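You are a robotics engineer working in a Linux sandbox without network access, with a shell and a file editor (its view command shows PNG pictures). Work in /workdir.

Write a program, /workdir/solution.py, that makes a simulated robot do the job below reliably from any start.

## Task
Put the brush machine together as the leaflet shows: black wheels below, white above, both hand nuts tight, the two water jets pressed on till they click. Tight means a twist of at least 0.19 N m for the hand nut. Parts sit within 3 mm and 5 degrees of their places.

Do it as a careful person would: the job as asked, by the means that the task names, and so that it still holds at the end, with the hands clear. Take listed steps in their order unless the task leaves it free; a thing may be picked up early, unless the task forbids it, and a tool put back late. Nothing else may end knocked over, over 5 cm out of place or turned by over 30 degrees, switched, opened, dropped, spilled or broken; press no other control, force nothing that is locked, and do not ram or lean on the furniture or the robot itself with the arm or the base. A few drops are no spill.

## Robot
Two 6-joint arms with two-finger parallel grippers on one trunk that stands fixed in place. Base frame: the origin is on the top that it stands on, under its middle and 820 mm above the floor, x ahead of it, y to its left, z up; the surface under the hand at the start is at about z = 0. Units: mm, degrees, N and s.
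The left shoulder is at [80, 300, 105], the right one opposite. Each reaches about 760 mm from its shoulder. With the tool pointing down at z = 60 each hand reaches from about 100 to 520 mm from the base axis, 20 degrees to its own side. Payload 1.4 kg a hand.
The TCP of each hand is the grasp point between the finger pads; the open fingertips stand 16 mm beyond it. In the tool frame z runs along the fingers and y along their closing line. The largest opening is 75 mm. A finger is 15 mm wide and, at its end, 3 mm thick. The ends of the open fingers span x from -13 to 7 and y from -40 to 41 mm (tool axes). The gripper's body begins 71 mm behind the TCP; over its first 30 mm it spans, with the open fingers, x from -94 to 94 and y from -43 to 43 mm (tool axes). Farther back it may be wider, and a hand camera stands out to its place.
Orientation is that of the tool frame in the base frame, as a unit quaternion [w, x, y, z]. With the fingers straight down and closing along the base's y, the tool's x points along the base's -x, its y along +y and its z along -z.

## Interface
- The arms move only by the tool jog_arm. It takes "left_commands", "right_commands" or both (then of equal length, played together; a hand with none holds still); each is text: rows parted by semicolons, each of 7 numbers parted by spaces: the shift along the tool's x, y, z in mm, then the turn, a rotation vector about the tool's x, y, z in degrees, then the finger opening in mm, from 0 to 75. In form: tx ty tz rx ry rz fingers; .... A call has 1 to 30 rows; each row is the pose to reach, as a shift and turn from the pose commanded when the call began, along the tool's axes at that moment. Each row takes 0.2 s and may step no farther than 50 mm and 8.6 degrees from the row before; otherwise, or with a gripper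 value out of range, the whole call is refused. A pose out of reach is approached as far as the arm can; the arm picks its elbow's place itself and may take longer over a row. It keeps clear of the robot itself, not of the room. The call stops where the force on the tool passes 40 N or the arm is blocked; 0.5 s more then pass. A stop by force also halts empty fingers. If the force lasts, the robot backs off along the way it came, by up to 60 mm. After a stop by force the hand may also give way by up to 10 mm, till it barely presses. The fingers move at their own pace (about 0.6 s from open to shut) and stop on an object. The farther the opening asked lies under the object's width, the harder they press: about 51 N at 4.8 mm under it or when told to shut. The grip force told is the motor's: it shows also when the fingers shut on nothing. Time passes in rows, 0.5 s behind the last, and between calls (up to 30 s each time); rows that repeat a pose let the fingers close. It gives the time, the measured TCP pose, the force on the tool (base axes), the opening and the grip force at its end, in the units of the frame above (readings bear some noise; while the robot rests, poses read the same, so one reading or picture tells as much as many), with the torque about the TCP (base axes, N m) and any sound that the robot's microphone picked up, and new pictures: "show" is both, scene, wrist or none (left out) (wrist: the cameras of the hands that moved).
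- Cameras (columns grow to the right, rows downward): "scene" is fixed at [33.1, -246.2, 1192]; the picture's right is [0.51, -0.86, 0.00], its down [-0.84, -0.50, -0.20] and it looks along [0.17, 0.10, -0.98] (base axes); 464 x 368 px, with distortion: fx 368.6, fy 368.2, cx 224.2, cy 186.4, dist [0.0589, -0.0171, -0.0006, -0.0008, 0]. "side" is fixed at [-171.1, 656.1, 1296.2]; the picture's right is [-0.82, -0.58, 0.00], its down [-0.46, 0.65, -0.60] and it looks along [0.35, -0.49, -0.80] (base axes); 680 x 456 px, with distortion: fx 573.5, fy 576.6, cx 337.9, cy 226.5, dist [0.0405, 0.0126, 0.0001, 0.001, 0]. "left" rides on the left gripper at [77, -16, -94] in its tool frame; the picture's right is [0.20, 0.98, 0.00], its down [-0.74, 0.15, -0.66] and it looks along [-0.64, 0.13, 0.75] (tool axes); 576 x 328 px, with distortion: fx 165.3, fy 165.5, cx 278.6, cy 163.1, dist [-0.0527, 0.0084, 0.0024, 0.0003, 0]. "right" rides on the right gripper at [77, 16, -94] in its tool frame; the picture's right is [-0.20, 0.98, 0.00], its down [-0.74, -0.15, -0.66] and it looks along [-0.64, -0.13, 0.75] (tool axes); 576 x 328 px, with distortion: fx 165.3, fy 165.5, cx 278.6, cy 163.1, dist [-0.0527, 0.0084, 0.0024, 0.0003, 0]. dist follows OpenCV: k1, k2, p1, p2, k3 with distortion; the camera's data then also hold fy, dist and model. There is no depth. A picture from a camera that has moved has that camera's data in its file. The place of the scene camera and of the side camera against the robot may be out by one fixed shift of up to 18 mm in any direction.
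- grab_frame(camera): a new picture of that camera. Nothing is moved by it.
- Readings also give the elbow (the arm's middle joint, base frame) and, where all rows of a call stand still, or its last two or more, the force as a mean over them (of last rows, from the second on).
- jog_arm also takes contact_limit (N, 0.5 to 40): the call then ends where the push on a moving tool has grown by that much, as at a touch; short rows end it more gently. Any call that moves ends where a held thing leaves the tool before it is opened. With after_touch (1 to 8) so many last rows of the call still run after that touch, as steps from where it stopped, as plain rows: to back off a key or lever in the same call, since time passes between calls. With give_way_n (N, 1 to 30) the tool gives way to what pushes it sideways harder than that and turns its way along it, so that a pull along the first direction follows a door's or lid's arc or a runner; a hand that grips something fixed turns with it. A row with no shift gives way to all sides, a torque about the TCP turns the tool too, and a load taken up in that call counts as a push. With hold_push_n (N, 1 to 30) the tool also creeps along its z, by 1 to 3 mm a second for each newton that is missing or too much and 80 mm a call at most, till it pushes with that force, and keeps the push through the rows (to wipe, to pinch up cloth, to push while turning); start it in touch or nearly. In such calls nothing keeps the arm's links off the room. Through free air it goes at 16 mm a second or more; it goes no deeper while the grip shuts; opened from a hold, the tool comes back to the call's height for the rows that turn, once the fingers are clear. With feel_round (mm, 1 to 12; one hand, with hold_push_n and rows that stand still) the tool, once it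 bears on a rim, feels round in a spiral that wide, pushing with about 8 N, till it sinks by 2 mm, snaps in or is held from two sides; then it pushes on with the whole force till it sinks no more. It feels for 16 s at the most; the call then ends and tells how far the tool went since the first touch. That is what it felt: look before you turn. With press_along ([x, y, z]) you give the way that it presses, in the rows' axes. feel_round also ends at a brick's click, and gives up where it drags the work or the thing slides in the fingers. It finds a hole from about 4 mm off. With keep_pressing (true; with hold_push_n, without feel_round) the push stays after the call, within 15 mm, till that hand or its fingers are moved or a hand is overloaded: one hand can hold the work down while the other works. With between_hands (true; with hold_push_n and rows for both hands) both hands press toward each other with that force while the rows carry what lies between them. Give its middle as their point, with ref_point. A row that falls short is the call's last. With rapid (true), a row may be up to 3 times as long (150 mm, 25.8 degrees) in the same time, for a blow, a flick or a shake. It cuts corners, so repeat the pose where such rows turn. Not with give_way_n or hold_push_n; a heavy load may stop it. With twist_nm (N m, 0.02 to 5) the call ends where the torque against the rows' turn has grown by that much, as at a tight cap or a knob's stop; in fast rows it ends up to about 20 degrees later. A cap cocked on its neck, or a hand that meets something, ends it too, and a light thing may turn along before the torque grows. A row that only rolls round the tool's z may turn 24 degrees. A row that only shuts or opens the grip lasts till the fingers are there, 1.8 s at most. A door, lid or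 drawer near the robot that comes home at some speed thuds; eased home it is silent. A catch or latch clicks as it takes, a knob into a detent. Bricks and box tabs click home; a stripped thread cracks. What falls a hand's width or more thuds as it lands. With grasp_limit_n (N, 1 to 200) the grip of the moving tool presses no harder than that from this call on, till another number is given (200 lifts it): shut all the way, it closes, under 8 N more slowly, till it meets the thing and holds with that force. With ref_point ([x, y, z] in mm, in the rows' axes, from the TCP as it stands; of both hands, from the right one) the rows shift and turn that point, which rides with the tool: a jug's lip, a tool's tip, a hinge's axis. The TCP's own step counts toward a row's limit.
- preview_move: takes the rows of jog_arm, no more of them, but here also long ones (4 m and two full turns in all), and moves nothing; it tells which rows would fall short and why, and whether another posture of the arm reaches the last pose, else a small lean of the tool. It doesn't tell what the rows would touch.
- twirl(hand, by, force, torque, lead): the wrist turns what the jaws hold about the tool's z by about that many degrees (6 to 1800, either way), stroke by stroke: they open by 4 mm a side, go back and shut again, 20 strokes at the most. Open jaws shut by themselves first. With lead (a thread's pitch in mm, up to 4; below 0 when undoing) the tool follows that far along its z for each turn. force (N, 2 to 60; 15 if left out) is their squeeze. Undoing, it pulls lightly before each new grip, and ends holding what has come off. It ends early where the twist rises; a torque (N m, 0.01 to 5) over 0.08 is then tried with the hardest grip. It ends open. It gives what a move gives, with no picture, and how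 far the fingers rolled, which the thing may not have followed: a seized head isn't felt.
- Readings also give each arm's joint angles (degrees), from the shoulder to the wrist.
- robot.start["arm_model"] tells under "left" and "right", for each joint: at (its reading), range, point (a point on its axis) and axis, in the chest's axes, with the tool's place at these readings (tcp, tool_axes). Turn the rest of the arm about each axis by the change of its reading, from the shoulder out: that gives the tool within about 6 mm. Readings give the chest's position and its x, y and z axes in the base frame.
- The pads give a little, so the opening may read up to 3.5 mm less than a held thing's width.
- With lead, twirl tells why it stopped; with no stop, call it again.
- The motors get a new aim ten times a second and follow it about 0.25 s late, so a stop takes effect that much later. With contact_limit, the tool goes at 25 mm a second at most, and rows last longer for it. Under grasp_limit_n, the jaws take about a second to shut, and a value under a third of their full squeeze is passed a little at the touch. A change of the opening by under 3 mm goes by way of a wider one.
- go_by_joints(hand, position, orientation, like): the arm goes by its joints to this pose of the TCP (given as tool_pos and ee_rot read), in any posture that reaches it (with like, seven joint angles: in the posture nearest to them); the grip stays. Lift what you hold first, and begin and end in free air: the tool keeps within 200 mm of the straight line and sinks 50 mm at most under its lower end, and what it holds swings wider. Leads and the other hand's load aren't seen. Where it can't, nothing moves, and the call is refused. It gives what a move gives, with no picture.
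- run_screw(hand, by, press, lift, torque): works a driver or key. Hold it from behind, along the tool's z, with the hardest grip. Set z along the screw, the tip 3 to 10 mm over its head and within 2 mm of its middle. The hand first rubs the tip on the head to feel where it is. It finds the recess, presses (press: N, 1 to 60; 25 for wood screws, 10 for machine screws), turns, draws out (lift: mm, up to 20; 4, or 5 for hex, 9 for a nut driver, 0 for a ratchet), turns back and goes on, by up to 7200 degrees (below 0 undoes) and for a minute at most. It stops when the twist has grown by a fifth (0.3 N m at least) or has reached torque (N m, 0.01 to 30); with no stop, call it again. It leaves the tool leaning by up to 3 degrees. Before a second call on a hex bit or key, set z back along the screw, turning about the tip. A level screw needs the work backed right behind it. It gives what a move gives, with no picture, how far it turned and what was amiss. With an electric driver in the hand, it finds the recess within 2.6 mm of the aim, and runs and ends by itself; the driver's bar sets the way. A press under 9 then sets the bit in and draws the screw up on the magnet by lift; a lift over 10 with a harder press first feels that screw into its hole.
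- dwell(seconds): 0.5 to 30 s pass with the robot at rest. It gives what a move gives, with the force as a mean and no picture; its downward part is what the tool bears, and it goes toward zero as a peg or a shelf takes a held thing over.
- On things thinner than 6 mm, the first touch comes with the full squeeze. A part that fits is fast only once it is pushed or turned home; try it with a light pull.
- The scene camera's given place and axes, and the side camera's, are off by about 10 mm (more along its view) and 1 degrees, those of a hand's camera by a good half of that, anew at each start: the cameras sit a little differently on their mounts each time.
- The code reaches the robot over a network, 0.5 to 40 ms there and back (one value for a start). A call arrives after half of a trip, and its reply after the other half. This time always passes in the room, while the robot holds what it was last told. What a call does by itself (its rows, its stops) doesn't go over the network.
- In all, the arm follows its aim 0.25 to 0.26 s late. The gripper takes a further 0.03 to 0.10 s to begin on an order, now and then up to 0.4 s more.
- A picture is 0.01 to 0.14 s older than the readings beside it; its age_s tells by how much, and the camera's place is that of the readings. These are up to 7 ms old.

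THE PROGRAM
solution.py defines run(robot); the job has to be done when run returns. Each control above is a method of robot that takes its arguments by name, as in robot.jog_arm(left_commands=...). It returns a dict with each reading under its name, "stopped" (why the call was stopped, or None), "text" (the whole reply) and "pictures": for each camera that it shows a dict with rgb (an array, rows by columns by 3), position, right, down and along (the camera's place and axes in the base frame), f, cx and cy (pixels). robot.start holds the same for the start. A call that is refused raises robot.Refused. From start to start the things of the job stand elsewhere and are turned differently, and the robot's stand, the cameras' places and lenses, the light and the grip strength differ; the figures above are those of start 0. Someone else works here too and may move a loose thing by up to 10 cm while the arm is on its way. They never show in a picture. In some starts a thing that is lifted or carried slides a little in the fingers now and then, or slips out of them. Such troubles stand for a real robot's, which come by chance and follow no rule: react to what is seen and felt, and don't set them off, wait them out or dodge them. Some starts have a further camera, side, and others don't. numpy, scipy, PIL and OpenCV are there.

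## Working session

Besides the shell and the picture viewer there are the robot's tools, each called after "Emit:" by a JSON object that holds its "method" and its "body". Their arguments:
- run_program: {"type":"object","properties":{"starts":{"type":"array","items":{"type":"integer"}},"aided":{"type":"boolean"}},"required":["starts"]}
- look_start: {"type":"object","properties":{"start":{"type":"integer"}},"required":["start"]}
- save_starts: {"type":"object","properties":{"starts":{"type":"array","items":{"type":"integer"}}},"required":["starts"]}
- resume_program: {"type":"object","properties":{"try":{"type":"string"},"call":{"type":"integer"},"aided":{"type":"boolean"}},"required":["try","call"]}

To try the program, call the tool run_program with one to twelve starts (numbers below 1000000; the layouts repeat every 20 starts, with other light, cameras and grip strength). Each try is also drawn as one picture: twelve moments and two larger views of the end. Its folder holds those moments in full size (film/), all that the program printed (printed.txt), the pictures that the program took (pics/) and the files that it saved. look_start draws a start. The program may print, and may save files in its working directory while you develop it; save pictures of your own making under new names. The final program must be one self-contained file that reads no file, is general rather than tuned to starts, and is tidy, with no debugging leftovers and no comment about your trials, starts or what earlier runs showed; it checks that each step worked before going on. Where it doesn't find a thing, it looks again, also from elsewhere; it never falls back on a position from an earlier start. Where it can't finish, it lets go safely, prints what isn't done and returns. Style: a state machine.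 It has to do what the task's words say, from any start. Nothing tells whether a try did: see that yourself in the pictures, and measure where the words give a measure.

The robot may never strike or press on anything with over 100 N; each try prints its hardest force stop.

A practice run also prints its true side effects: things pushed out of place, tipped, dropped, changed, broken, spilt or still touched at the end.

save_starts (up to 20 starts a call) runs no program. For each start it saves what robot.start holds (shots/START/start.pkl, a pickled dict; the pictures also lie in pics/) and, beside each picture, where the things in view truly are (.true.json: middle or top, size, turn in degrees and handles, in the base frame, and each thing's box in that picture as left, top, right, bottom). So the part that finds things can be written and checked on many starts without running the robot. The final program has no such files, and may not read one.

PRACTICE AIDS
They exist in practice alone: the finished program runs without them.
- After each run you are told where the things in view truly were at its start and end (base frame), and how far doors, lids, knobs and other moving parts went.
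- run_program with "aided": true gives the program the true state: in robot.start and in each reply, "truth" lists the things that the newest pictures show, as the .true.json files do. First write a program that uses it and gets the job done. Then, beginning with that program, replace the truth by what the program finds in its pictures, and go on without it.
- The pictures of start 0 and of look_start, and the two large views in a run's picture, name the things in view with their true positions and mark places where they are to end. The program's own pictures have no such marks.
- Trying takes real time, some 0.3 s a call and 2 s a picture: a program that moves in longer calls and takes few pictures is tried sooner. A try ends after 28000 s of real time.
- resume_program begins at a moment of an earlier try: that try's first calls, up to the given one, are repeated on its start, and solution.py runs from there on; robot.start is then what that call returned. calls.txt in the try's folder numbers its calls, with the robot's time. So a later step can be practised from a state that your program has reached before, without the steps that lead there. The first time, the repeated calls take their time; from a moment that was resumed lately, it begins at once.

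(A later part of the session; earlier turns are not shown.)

```bash
cd /workdir && cat src/i_job.py
```

```text
# ---------------------------------------------------------------------------
# The job, as a state machine. Each state is a method that gives the next state.
# ---------------------------------------------------------------------------

TROUBLES_PER_STEP = 9

# Where the hands look at the machine from: the place in its axes, the yaw and the pitch.
MACHINE_VIEWS = {"right": (((-95, 0, 170), 10, 22), ((-115, 0, 80), 10, 25), ((-105, 95, 120), 35, 25), ((-40, -140, 170), 30, 28)),
                 "left": (((-45, 235, 70), -50, 25), ((-110, 185, 60), -40, 25))}


class State(Enum):
    PREPARE = auto()      # unfold the arms and find where their cameras sit
    LOCATE = auto()       # find the machine base
    SURVEY = auto()       # find the parts
    CHOOSE = auto()       # take up the leaflet's next step and plan it
    SEARCH = auto()       # look for a part that is missing
    PICK = auto()
    SET_DOWN = auto()     # stand the part on the table, for the other arm or a fresh grip
    BRING = auto()
    LOWER = auto()
    PRESS = auto()
    SCREW = auto()
    RELEASE = auto()
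    VERIFY = auto()       # see where on its guide the part has ended
    RECOVER = auto()      # get the hand free after a trouble
    INSPECT = auto()      # look over the finished machine
    FINISH = auto()
    DONE = auto()


class Job:
    def __init__(self, robot):
        self.robot, self.bench = robot, Bench(robot)
        self.planner = Planner(self.bench)
        self.hands = {arm: Hand(self.bench, arm) for arm in (self.bench.right, self.bench.left)}
        self.to_do, self.mounted = leaflet(), {}
        self.plan = self.home = self.seat = self.stroke = self.last_seen = None
        self.located, self.fastened, self.troubles, self.relays = False, False, 0, 0

    @property
    def step(self):
        return self.to_do[0]

    @property
    def hand(self):
        return self.hands[self.plan.arm]

    def run(self):
        state = State.PREPARE
        while state is not State.DONE:
            try:
                state = getattr(self, state.name.lower())()
            except (Trouble, self.robot.Refused) as trouble:
                state = self.after(state, trouble)

    def after(self, state, trouble):
        """The state that follows a trouble."""
        print(f"{state.name.lower()}: {trouble}")
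        self.troubles += 1
        if isinstance(trouble, Lost):
            self.forget(trouble.thing)
        for arm in self.hands:
            arm.in_step = False
        if state in (State.PREPARE, State.LOCATE, State.SURVEY, State.INSPECT):
            return state if self.troubles < TROUBLES_PER_STEP else State.FINISH
        return State.RECOVER if self.troubles < TROUBLES_PER_STEP + 3 else State.FINISH

    def forget(self, thing):
        if thing is self.bench.machine:
            self.located = False
        else:
            self.last_seen = thing.place()[:3, 3]
            self.bench.things.remove(thing)

    def view_machine(self, arm, offset, yaw, pitch):
        bench, frame = self.bench, self.bench.machine.place()
        bench.park(bench.other(arm))
        return bench.view_from(arm, apply(frame, offset), yaw_of(frame) + yaw, pitch, bench.machine)

    # Getting ready

    def prepare(self):
        for arm in self.hands:
            arm.move(nudged(arm.place(), (0, 0, 25, 0, -8, 0)))
            arm.move(arm.rest_pose)
            arm.synchronise()
            arm.move(leaning((480, arm.rest_pose[1, 3], 330), 0, 65 + 2 * self.troubles))
            self.bench.calibrate_camera(arm)
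            arm.move(arm.rest_pose)
        return State.LOCATE

    def locate(self):
        bench = self.bench
        for arm in self.hands:
            bench.park(arm)
        overlooking = [name for name in ("scene", "side") if name in self.robot.start["pictures"]]
        camera = overlooking[self.troubles % len(overlooking)]
        if not bench.find_machine(View(self.robot.grab_frame(camera=camera)["pictures"][camera])):
            raise Trouble("the machine base is not in sight")
        for arm in self.hands:
            shares = [self.view_machine(arm, *view)[1].get(bench.machine, 0) for view in MACHINE_VIEWS[arm.side]]
            if np.mean(shares) < SEEN:
                raise Trouble(f"the {arm.side} camera does not show the machine base")
        self.located = True
        return State.SURVEY

    def survey(self):
        bench = self.bench
        views = {bench.left: ((280, 300, 0), (400, 300, 0)), bench.right: ((290, -450, -10), (360, -470, 25), (370, -440, -45))}
        for arm, places in views.items():
            bench.park(bench.other(arm))
            for x, y, yaw in places:
                view, _ = bench.view_from(arm, (x, y, 150), yaw, 12)
                for kind in PARTS:
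                    while len(bench.of_kind(kind)) < kind.count and bench.find(arm, view, kind, (x + 50, y), 260):
                        pass
                bench.look(arm, view=view)
        return State.CHOOSE

    # One step

    def choose(self):
        self.plan = None
        if self.troubles >= TROUBLES_PER_STEP:
            return State.FINISH
        if not self.located:
            return State.LOCATE
        if not self.to_do:
            return State.INSPECT
        parts = [part for part in self.bench.of_kind(self.step.kind) if part not in self.mounted.values()]
        if len(parts) < sum(step.kind is self.step.kind for step in self.to_do):
            return State.SEARCH
        self.plan = self.planner.plan(self.step, [part for part in parts if part.parent] or parts, self.relays)
        return State.PICK

    def search(self):
        """Look on the part's guide if it had got there, then where it was last seen, then ever farther from there."""
        bench, step = self.bench, self.step
        for view in MACHINE_VIEWS["right"][:3] if self.seat is not None else ():
            part = bench.find_on_guide(bench.right, self.view_machine(bench.right, *view)[0], step)
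            if part:
                self.plan = Plan(part, bench.right, None, True)
                return State.VERIFY
        spots = grid((240, 340, 440), span(480, 120))
        centre = np.array([340.0, 0]) if self.last_seen is None else self.last_seen[:2]
        for number, spot in enumerate([centre, centre, *sorted(spots, key=lambda spot: norm(spot - centre))]):
            arm = bench.left if spot[1] > 50 else bench.right
            bench.park(bench.other(arm))
            yaw = arm.bearing(spot) + 35 * (number == 1) * np.sign(arm.stand[1] - spot[1])
            view, _ = bench.view_from(arm, apply(upright((*spot, 140), yaw), (-45, 0, 0)), yaw, 12)
            if bench.find(arm, view, step.kind, spot, 200, (BOARD, TABLE)):
                bench.look(arm, view=view)
                return State.CHOOSE
        self.troubles += TROUBLES_PER_STEP // 2
        raise Trouble(f"the {step.kind.name} is nowhere to be seen")

    def pick(self):
        part, arm, grasp, direct = self.plan
        on_guide = part.parent is not None
        self.bench.park(self.bench.other(arm))
        self.seat = pose(self.step.seat) if on_guide else None
        self.fastened, arm.heard = False, ""
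        self.hand.grip(part, grasp)
        if on_guide:
            self.choose_seat(yaw_of(inverse(self.bench.machine.place()) @ part.place()))
            return State.LOWER
        self.home = part.place()
        self.hand.lift()
        return State.BRING if direct else State.SET_DOWN

    def set_down(self):
        part, arm = self.plan.part, self.plan.arm
        placed = None if part.kind is GUARD else self.planner.stopover_for(arm, part, inverse(part.pose))
        self.seat = None
        self.relays += 1
        self.troubles += self.relays > 2
        self.hand.set_down(self.home if placed is None else placed)
        return State.CHOOSE

    def choose_seat(self, yaw=None):
        arm, step = self.plan.arm, self.step
        grasp = inverse(arm.held.pose)
        if step.kind is NUT:
            self.stroke = self.planner.stroke_for(arm, step, grasp)
            yaw = self.stroke[0] - 25 if yaw is None else yaw
        elif yaw is None:
            placed = self.planner.seat_for(arm, step, grasp)[1]
            if placed is None:
                raise Trouble(f"the {step.kind.name} cannot be brought to its place")
            yaw = yaw_of(inverse(self.bench.machine.place()) @ placed)
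        self.seat = upright(step.seat, yaw)

    def bring(self):
        bench, hand, step = self.bench, self.hand, self.step
        self.choose_seat()
        bench.travel(hand.arm, hand.over(self.seat, step.mouth + 15))
        if step.kind is GUARD:
            hand.watcher = bench.other(hand.arm)
            bench.view_from(hand.watcher, apply(bench.machine.place(), (-45, 190, 110)), -40, 40, bench.machine)
        if hand.check_hold().get(bench.machine, 1) < 0.5 * SEEN:
            raise Lost(bench.machine, "is not where it was")
        hand.line_up(self.seat, step.mouth + 5)
        return State.LOWER

    def lower(self):
        self.hand.sink(self.seat, self.step.end)
        self.hand.check_hold()
        self.hand.sink(self.seat, self.step.end)
        return {JET: State.PRESS, NUT: State.SCREW}.get(self.step.kind, State.RELEASE)

    def press(self):
        self.hand.press(self.seat)
        self.fastened = True
        return State.RELEASE

    def screw(self):
        self.hand.screw(self.step, *self.stroke)
        self.fastened = True
        self.hand.draw_back(NUT)
        return State.VERIFY

    def release(self):
        part = self.hand.let_go()
        turned = yaw_of(inverse(self.bench.machine.place()) @ part.pose)
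        part.restart(upright(self.step.seat, turned), resting(part.kind, 0.5, 0.5), self.bench.machine)
        self.hand.draw_back(part.kind)
        return State.VERIFY

    def verify(self):
        bench, step, part = self.bench, self.step, self.plan.part
        part.loosen((0.5, 0.5, 1.5, 0.7, 0.7, 1))
        share = bench.look(self.hand.watcher or self.plan.arm)[1].get(part, 0)
        self.hand.watcher = None
        if share < 0.7 * SEEN:
            raise Lost(part, "is not on its seat")
        miss = part.pose[:3, 3] - step.seat
        if norm(miss[:2]) > 4 or abs(miss[2]) > 5 or tilt_of(part.pose) > 5 or (part.kind in (JET, NUT) and not self.fastened):
            raise Trouble(f"the {part.kind.name} does not sit right")
        self.mounted[self.to_do.pop(0)] = part
        self.seat = self.last_seen = None
        self.troubles = self.relays = 0
        return State.CHOOSE

    def recover(self):
        if not self.plan:
            return State.CHOOSE
        hand, part = self.hand, self.plan.part
        hand.watcher = None
        if hand.gripping():
            near = self.seat is not None and norm(gap(hand.over(self.seat, 0), hand.arm.place())[:2]) < 30
            if near and not hand.withdraw(self.seat, self.step.mouth + 15):
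                return State.RELEASE
            again = self.troubles % 2 or part.kind is GUARD
            return State.BRING if again and self.plan.direct and self.located and self.troubles < TROUBLES_PER_STEP else State.SET_DOWN
        if hand.arm.held:
            self.forget(hand.let_go())
        hand.arm.fingers(part.kind.opening)
        self.plan = None
        hand.draw_back(part.kind)
        return State.CHOOSE

    # The end

    def inspect(self):
        """Look over the machine. A part that is in sight, but found in none of the pictures, is named as not done."""
        supports = [self.view_machine(self.bench.right, *view)[1] for view in MACHINE_VIEWS["right"][:3]]
        for step, part in self.mounted.items():
            if max((shares[part] for shares in supports if part in shares), default=1) < 0.5 * SEEN:
                self.to_do.append(step)
        return State.FINISH

    def finish(self):
        for arm in self.hands:
            try:
                self.bench.park(arm)
            except (Trouble, self.robot.Refused) as trouble:
                print(f"finish: {trouble}")
        print("Not done: " + ", ".join(step.kind.name for step in self.to_do) if self.to_do else "The brush machine is together.")
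        return State.DONE


def run(robot):
    Job(robot).run()
```

```bash
cd /workdir && ls && cat devlayer.py && cat t.sh tr.sh replay.py calls.py && cat e8.py && ls runs 2>/dev/null | head -50
```

```text
armerr.py
armerr2.py
ba0.py
ba_dims.py
bin.py
build.sh
calls.py
colours.py
dev.py
devlayer.py
dim1.py
dim2.py
dim3.py
e5.py
e6.py
e7.py
e8.py
ed.py
exp1.py
exp2.py
exp3.py
exp4.py
fake.py
fit_fingers.py
fr1.py
fr2.py
fr3.py
fr4.py
fr5.py
fr6.py
full.py
g1.py
g2.py
init_cams.py
jr.py
kin.py
models.py
off.py
offl.py
old
pics
reach.py
reach2.py
replay.py
runs
sc.py
shots
show_cams.py
solution.py
sr.py
src
start0
stiff.py
t.sh
t1.py
t_vis.py
tmp
tools.py
tr.sh
# ----- development layer -----
import pickle, time, traceback, functools, os
np.set_printoptions(precision=1, suppress=True, linewidth=200)
NAMES={'brush machine base':MACHINE,'splash pan':PAN,'sole brush':SOLE,'splash guard':GUARD,'black brush wheel':BLACK_WHEEL,'white brush wheel':WHITE_WHEEL,'spacer ring':SPACER,'clamp disc':DISC,'hand nut':NUT,'water jet':JET}
class Rec:
    def __init__(s,robot):
        s._r=robot; s.start=robot.start; s.Refused=robot.Refused; s.log=[]; s.clock=0; s.truth=robot.start.get('truth')
    def __getattr__(s,name):
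        def call(**kw):
            try: r=getattr(s._r,name)(**kw)
            except s.Refused as x: s.log.append((name,kw,{'refused':str(x)})); raise
            e=dict(r); e.pop('text',None)
            if r.get('pictures'): e['pictures']={c:{**p,'rgb':cv2.imencode('.png',np.asarray(p['rgb']))[1].tobytes()} for c,p in r['pictures'].items()}
            s.log.append((name,kw,e)); s.clock=r.get('clock',s.clock)
            if r.get('truth'): s.truth=r['truth']
            extra={k:v for k,v in r.items() if 'reach' in k or not k.startswith(('left','right','chest','stopped')) and k not in('clock','text','pictures','truth','stopped','taken')}
            if extra or r.get('stopped'): say('   !!',r.get('stopped'),extra)
            return r
        return call
    def dump(s): pickle.dump(dict(start=s.start,log=s.log),open('log.pkl','wb'))
REC=None
LINES=[]
def say(*a): LINES.append(' '.join(['%d %.0f'%(len(REC.log),REC.clock),*map(str,a)]))
def vs_truth(t):
    c=apply(t.place(),(0,0,30.5 if t.kind is MACHINE else {PAN:8.5,SOLE:18,NUT:11}.get(t.kind,t.kind.height/2)))
    T=[x for x in REC.truth or [] if NAMES.get(x['name']) is t.kind]
    if not T: return '-'
    x=min(T,key=lambda x:norm(c-x['centre'])); d=c-x['centre']
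    return '%s%s%s'%(d,' y%.1f'%wrap(yaw_of(t.place())-x['yaw']-(0 if t.kind is NUT else 90),t.kind.symmetry) if t.kind.symmetry else '',' t%.1f/%s'%(tilt_of(t.place()),x['tilt']) if x['tilt'] or tilt_of(t.place())>1 else '')
def trace(cls,name,fmt=None,before=False):
    f=getattr(cls,name)
    @functools.wraps(f)
    def g(s,*a,**k):
        if before: say('>',name,*[getattr(x,'side',None) or getattr(getattr(x,'kind',x),'name','') for x in a])
        r=f(s,*a,**k)
        t=fmt(s,r,*a,**k) if fmt else None
        if t is not None: say(' ',name,t)
        return r
    setattr(cls,name,g)
def short(t): return ''.join(w[:3] for w in t.kind.name.split())
def look_fmt(b,r,arm,lead=None,view=None):
    sup=r[1]; m=[t for t in (lead,arm.held,b.machine) if t in sup]
    return arm.side[0]+' '+' '.join('%s:%.2f'%(short(t),v) for t,v in sup.items())+' | '+' '.join(short(t)+vs_truth(t) for t in dict.fromkeys(m))
def force(arm): return 'F%s w%.1f'%(np.array(arm.reply[arm.side+'_ft_force']),arm.width)
def tr(name): return [(x['centre'],x['yaw'],x['tilt']) for x in REC.truth or [] if name in x['name']]
def near_truth(t):
    T=[x for x in REC.truth or [] if NAMES.get(x['name']) is t.kind]
    if not T: return ''
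    x=min(T,key=lambda x:norm(apply(t.place(),(0,0,t.kind.height/2))-x['centre'])); return 'T%s y%s t%s'%(np.array(x['centre']),x['yaw'],x['tilt'])
def install():
    global print
    trace(Bench,'look',look_fmt)
    trace(Bench,'find',lambda b,r,arm,view,kind,*a,**k:kind.name+(' %s %s'%(r.place()[:3,3],vs_truth(r)) if r else ' -'))
    trace(Bench,'calibrate_camera',lambda b,r,arm:gap(arm.camera.pose,arm.stated_mount))
    trace(Arm,'fingers',lambda a,r,o:'%s %s'%(o,force(a)))
    for n in ('lower','stir'): trace(Hand,n,lambda j,r,seat,h,*a,**k:'to %.1f %s h %.1f off %s %s %s'%(h,a or k or '',j.height(seat),gap(j.arm.held.place(),j.bench.machine.place()@seat),force(j.arm),near_truth(j.arm.held)))
    trace(Hand,'swing',lambda j,r,nut,grasp,a,b,*c,**k:'%.0f>%.0f at %.1f h %.1f tw %.2f %s %s'%(a,b,j.hand_yaw(grasp),nut.pose[2,3]-111,j.twist(),force(j.arm),near_truth(nut)) if k else None)
    trace(Bench,'retrace',lambda b,r,arm,v,t,*a:'MOVED '+short(t) if r else None)
    trace(Arm,'settle',lambda a,r,goal,**k:'%s droop %s'%(gap(a.place(),goal),a.droop*10))
    trace(Planner,'plan',lambda p,r,*a:'%s %s direct %s at %s head %.0f pitch %.0f q %s'%(short(r.part),r.arm.side,r.direct,r.part.place()[:3,3],heading(r.part.place()@r.grasp),180-tilt_of(r.grasp),r.arm.angles_for(r.part.place()@r.grasp).round()))
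    trace(Planner,'stroke_for',lambda p,r,*a:np.array(r))
    for st in State:
        if st is not State.DONE: trace(Job,st.name.lower(),None,True)
    real=print
    def both(*a): say('TROUBLE',*a); real('%d %.0f'%(len(REC.log),REC.clock),*a)
    print=both
def run(robot):
    global REC
    REC=Rec(robot); install(); t=time.process_time()
    try: dev_run(REC)
    except Exception: print(traceback.format_exc()[-500:])
    finally:
        REC.dump(); say('cpu %.0f'%(time.process_time()-t)); open('trace.txt','w').write('\n'.join(LINES)+'\n')
def which(robot):
    p=[x for x in robot.start['truth'] if x['name']=='splash pan'][0]['centre']
    return min(PANS,key=lambda k:norm(np.array(PANS[k])-p[:2]))
PANS={0: [478.0, 343.0], 1: [470.0, 346.0], 2: [449.0, 336.0], 3: [430.0, 329.0], 4: [443.0, 335.0], 5: [463.0, 325.0], 7: [456.0, 341.0], 8: [480.0, 327.0], 9: [439.0, 337.0], 10: [473.0, 339.0], 11: [470.0, 325.0], 12: [442.0, 332.0], 13: [428.0, 326.0], 14: [440.0, 339.0], 15: [456.0, 330.0], 17: [459.0, 319.0], 18: [456.0, 333.0], 19: [464.0, 340.0]}
#!/bin/bash
# t.sh run from to [exclude]
awk -v a=${2:-0} -v b=${3:-99999} '($1+0>=a && $1+0<=b)' runs/$1/trace.txt | grep -vE "${4:-^$}" | sed -E 's/ +/ /g; s/\[ /[/g; s/\. / /g; s/\.\]/]/g; s/ \]/]/g; s/(look [lr]) .*(.{0}) \| /\1 \2| /' | cut -c1-${W:-170}
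#!/bin/bash
# tr.sh run from to [filter-out]
awk -v a=${2:-0} -v b=${3:-99999} '($1+0>=a && $1+0<=b) || $1+0==0 && last {print; last=1; next} {last=0}' runs/$1/trace.txt | grep -vE "${4:-^$}" | sed -E 's/ +/ /g; s/\[ /[/g; s/\. / /g; s/\.\]/]/g' | cut -c1-${W:-200}
"""replay(run, upto=None, src=None): re-run a try's program on its logged replies. Gives the namespace and the looks."""
import sys, pickle, glob, os, io, contextlib, numpy as np, cv2
from tools import sheet, save
class Done(BaseException): pass
class Replay:
    class Refused(Exception): pass
    def __init__(s,L,upto): s.start=L['start']; s.L=L['log']; s.n=0; s.upto=upto or len(s.L)
    def __getattr__(s,name):
        def call(**kw):
            if s.n>=min(s.upto,len(s.L)): raise Done
            nm,k,e=s.L[s.n]; s.n+=1
            if nm!=name: print('DIVERGED at',s.n,nm,name,file=sys.stderr); raise Done
            if 'refused' in e: raise s.Refused(e['refused'])
            e=dict(e)
            if e.get('pictures'): e['pictures']={c:{**p,'rgb':cv2.imdecode(np.frombuffer(p['rgb'],np.uint8),1)} for c,p in e['pictures'].items()}
            return e
        return call
def folder(run): return sorted(glob.glob(f'/workdir/runs/{run}'))[0]
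def log(run): return pickle.load(open(folder(run)+'/log.pkl','rb'))
def replay(run,upto=None,src=None,quiet=True,patch=None):
    path=src or folder(run)+'/solution.py'; G={}
    exec(compile(open(path).read(),path,'exec'),G)
    R=Replay(log(run),upto); looks={}; G['looks']=looks
    old=G['Bench'].look
    def look(b,arm,*a,**k):
        r=old(b,arm,*a,**k); view=r[0]
        looks[R.n]=dict(view=view,names=[t.kind.name for t in b.in_sight(arm,view)],pairs=[(t.kind.shape,t.seen_from(arm.camera)[0]) for t in b.in_sight(arm,view)],hand=(getattr(b,'hands_in_view',None) or b.hand_in_view)(arm),camera=arm.camera.place(),tool=arm.place())
        return r
    G['Bench'].look=look
    init=G['Job'].__init__
    def ini(j,*a): G['J']=j; init(j,*a)
    G['Job'].__init__=ini
    if patch: patch(G)
    G['Rec'].dump=lambda s:None
    cwd=os.getcwd(); os.chdir('/workdir/tmp')
    try:
        with contextlib.redirect_stdout(io.StringIO() if quiet else sys.stdout): G['run'](R)
    except Done: pass
    os.chdir(cwd)
    return G
def overlay(G,view,pairs,scene=(),scale=2,crop=None,gamma=.7,marks=True):
    im=(255*(view.rgb/255)**gamma).astype(np.uint8); im=cv2.resize(im,None,fx=scale,fy=scale,interpolation=cv2.INTER_CUBIC)
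    for e,(s,T) in zip(G['outlines'](view,pairs,scene),pairs) if marks else ():
        if not len(e.points): continue
        px=G['edge_pixels'](view,e,T)[0]; nr,way,m=G['match_edges'](view,e,T,1)
        for p,w,mm in zip(px,way,m):
            cv2.circle(im,tuple(np.round(((p+.5)*scale-.5)*4).astype(int)),4,(0,255,0) if abs(w)<1.2 and mm>.25 else (255,0,255),-1,cv2.LINE_AA,2)
    if crop: im=im[int(crop[1]*scale):int(crop[3]*scale),int(crop[0]*scale):int(crop[2]*scale)]
    return im
def show(G,ns,name='v.png',cols=2,**k):
    sheet(name,[(n,overlay(G,G['looks'][n]['view'],G['looks'][n]['pairs'],G['looks'][n]['hand'],**k)) for n in ns],cols)
def raw(run,ns,name='v.png',cols=2,scale=2,crop=None,gamma=.7):
    L=log(run)['log']; it=[]
    for n in ns:
        p=list(L[n-1][2]['pictures'].values())[0]; im=cv2.imdecode(np.frombuffer(p['rgb'],np.uint8),1)
        it.append((n,(255*(im/255)**gamma).astype(np.uint8)))
    sheet(name,it,cols,scale,crop)
if __name__=='__main__':
    ns=[int(x) for x in sys.argv[2].split(',')]; opt=eval('dict(%s)'%(sys.argv[3] if len(sys.argv)>3 else ''))
    if opt.pop('raw',0): raw(sys.argv[1],ns,**opt)
    else: show(replay(sys.argv[1],max(ns)+1),ns,**opt)
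import sys,numpy as np
from replay import log
np.set_printoptions(precision=1,suppress=True,linewidth=200)
L=log(sys.argv[1])['log']; a,b=int(sys.argv[2]),int(sys.argv[3]); h=sys.argv[4] if len(sys.argv)>4 else 'right'
for n in range(a,min(b,len(L))+1):
    nm,k,e=L[n-1]
    rows=len(k.get(h+'_commands','').split(';'))
    o={x:v for x,v in k.items() if 'commands' not in x}
    print(n,nm,rows,o if nm!='go_by_joints' else '',*( [e['clock'],np.array(e[h+'_tool_pos']),'F',np.array(e[h+'_ft_force']),'T',e[h+'_wrist_torque'],'w',e[h+'_grip_width'],e[h+'_finger_force'],e['stopped']] if h+'_tool_pos' in e else []),*[ (t['name'][:8],t['centre'],t['yaw'],t['tilt']) for t in e.get('truth') or [] if len(sys.argv)>5 and sys.argv[5] in t['name']])
def dev_run(robot):
    global TIGHT
    j=Job(robot); n=which(robot); S=j.to_do
    j.to_do={1:S[4:13:2],3:S[4:13:2],8:S[4:13:2],2:S[5:14:2],9:S[5:14:2],4:S[:4]+S[14:],14:S[:4]+S[14:],5:S[14:]+S[:6],7:S[14:]+S[:6],10:S[:10]}[n]
    TIGHT={3:1.0,8:2.5,9:1.6}.get(n,TIGHT)
    j.run()
002_start0
003_start0
004_start1
004_start10
004_start14
004_start4
005_start1
005_start10
005_start4
006_start1
006_start14
006_start4
007_start1
007_start14
007_start2
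007_start3
007_start5
007_start7
007_start8
007_start9
008_start1
008_start10
008_start14
008_start2
008_start3
008_start4
008_start5
008_start7
008_start8
008_start9
009_start1
009_start10
009_start2
009_start4
009_start5
009_start9
```

```bash
cd /workdir && cat fake.py && cat ed.py build.sh full.py
```

```text
"""A crude stand-in for the robot: perfect joints, pictures from nowhere. Only for catching slips in the code."""
import sys, pickle, numpy as np
from tools import load, truth
src=open('/workdir/solution.py').read(); G={}; exec(compile(src,'/workdir/solution.py','exec'),G); globals().update(G)
class Fake:
    class Refused(Exception): pass
    def __init__(s,n):
        s.start=load(n); s.last={k:v for k,v in s.start.items() if k not in('pictures','arm_model')}; s.ch={h:Chain(s.start,h) for h in('left','right')}
        s.q={h:s.ch[h].rest.copy() for h in s.ch}; s.cmd={h:s.ch[h].forward(s.q[h]) for h in s.ch}
        s.M={h:inverse(s.cmd[h])@View(s.start['pictures'][h]).stated for h in s.ch}; s.job=None
    def put(s,h,T):
        q=s.ch[h].solve(T,s.q[h]); assert q is not None
        if s.ch[h].leeway(q)<-1.5: print('LIMIT',q)
        a=getattr(JOB[0].bench,h) if JOB else None
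        if a and a.held: q=q-np.degrees(s.ch[h].jacobian(q).T@np.array([0,0,a.held.kind.weight*np.degrees(.001),0,0,0])/STIFFNESS)
        q=np.clip(s.q[h],q-FRICTION*1.05,q+FRICTION*.95); T=s.ch[h].forward(q)
        s.q[h]=q; x,y,z,w=Rotation.from_matrix(T[:3,:3]).as_quat()
        s.last.update({h+'_tool_pos':T[:3,3].tolist(),h+'_ee_rot':[w,x,y,z],h+'_joint angles':np.insert(q,2,0).tolist()}); s.last['clock']+=.2
    def jog_arm(s,**k):
        for h in s.ch:
            if h+'_commands' in k:
                rows=np.array([r.split() for r in k[h+'_commands'].split(';')],float); assert len(rows)<=30
                d=np.diff(np.vstack([np.zeros(7),rows]),axis=0); assert np.linalg.norm(d[:,:3],axis=1).max()<50 and np.linalg.norm(d[:,3:6],axis=1).max()<8.6,d
                hit='twist_nm' in k and JOB[0].plan.part.pose[2,3]<111.3
                if hit: rows=rows[:5]
                for r in rows: T=s.cmd[h]@pose(r[:3],r[3:6]); s.put(h,T)
                s.cmd[h]=T; s.last[h+'_grip_width']=max(r[6],s.width)
        s.last['clock']+=.5; s.last['heard']='snap' if JOB[0].to_do and JOB[0].step.kind is JET else ''; s.last['right_wrist_torque']=[0,0,2.5]; s.last['stopped']='torque' if hit else None; return dict(s.last)
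    width=0
    def go_by_joints(s,hand,position,orientation,like):
        w,x,y,z=orientation; s.cmd[hand]=pose(position,Rotation.from_quat([x,y,z,w]).as_rotvec(degrees=True)); s.put(hand,s.cmd[hand]); return dict(s.last)
    def grab_frame(s,camera):
        p=dict(s.start['pictures'][camera])
        if camera in s.ch: T=s.ch[camera].forward(s.q[camera])@s.M[camera]; p.update(position=T[:3,3],right=T[:3,0],down=T[:3,1],along=T[:3,2])
        return dict(pictures={camera:p},stopped=None,text='')
n=int(sys.argv[1]); R=Fake(n); R.start['truth']=truth(n)
JOB=[]; ji=Job.__init__
def ini(j,*a): ji(j,*a); JOB.append(j)
Job.__init__=ini
def look(b,arm,lead=None,view=None):
    if len(b.things)==1 and arm.side=='left': b.machine.pose=upright((354,-166,82))
    return view or b.picture(arm),{t:1 for t in b.things}
def find(b,arm,view,kind,*a,**k):
    T=[x for x in truth(n) if NAMES[x['name']] is kind]; i=len(b.of_kind(kind))
    if i<len(T): x=T[i]; return b.add(kind,upright((*x['centre'][:2],12),x['yaw']+(0 if kind is NUT else 90)),resting(kind,2))
Bench.look=look; Bench.find=find; Bench.calibrate_camera=lambda b,a:None
pk=Hand.grip
def pick(j,part,*a): R.width=part.kind.width-1; return pk(j,part,*a)
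Hand.grip=pick
import os; os.chdir('/workdir/tmp'); run(R)
def sub(path,old,new,count=1):
    path='/workdir/'+path; s=open(path).read(); assert old in s,(path,old[:60]); open(path,'w').write(s.replace(old,new,count))
def between(path,a,b,new):
    path='/workdir/'+path; s=open(path).read(); i=s.index(a); j=s.index(b,i) if b else len(s); open(path,'w').write(s[:i]+new+s[j:])
V,C,B,A,W,P,H,J='src/b_vision.py','src/c_shapes.py','src/d_belief.py','src/e_arm.py','src/f_world.py','src/g_plan.py','src/h_hand.py','src/i_job.py'
#!/bin/bash
cd /workdir
if [ -n "$1" ]; then cat src/*.py devlayer.py $1 > solution.py; else cat src/*.py > solution.py; fi
python3 -c "import ast;ast.parse(open('/workdir/solution.py').read())"
def dev_run(robot):
    Job(robot).run()
```

```bash
cd /workdir && grep -n "^[0-9]* [0-9]* > \|TROUBLE" runs/009_start9/trace.txt | tail -40 | cut -c1-120; echo; grep -n "plan splgua" runs/009_start9/trace.txt runs/009_start10/trace.txt | cut -c1-200
```

```text
439:491 1053 > recover
441:494 1056 > choose
442:494 1056 > search
490:543 1151 > choose
492:543 1151 > pick
499:553 1173 > bring
503:558 1187 > lower
508:562 1192 > release
510:565 1197 > verify
512:566 1197 > choose
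514:566 1197 > pick
521:576 1218 > bring
532:591 1259 > lower
539:597 1269 > screw
616:714 1534 > verify
618:715 1534 > choose
620:715 1534 > pick
627:727 1559 > bring
636:738 1591 > lower
643:744 1601 > screw
721:862 1888 > verify
723:863 1888 > choose
725:863 1888 > pick
732:876 1919 > bring
750:901 1982 > lower
793:935 2048 TROUBLE lower: the splash guard does not go down
794:935 2048 > recover
798:938 2056 > bring
821:964 2101 > lower
849:986 2140 > release
851:988 2144 > verify
853:989 2144 TROUBLE verify: the splash guard is not on its seat
854:989 2144 > recover
856:991 2147 > choose
857:991 2147 > search
861:1000 2166 > verify
863:1001 2166 > choose
864:1001 2166 > inspect
868:1007 2175 > finish
869:1009 2183 TROUBLE The brush machine is together.

runs/009_start9/trace.txt:724:863 1888   plan splgua right direct True at [ 506.7 -479.3   11.9] head 88 pitch 37 q [ -13.   41.   62.   63.  129. -107.]
runs/009_start10/trace.txt:646:786 1696   plan splgua right direct True at [ 522.6 -469.9   11.9] head 90 pitch 37 q [ -14.   48.   51.   73.  125. -110.]
```

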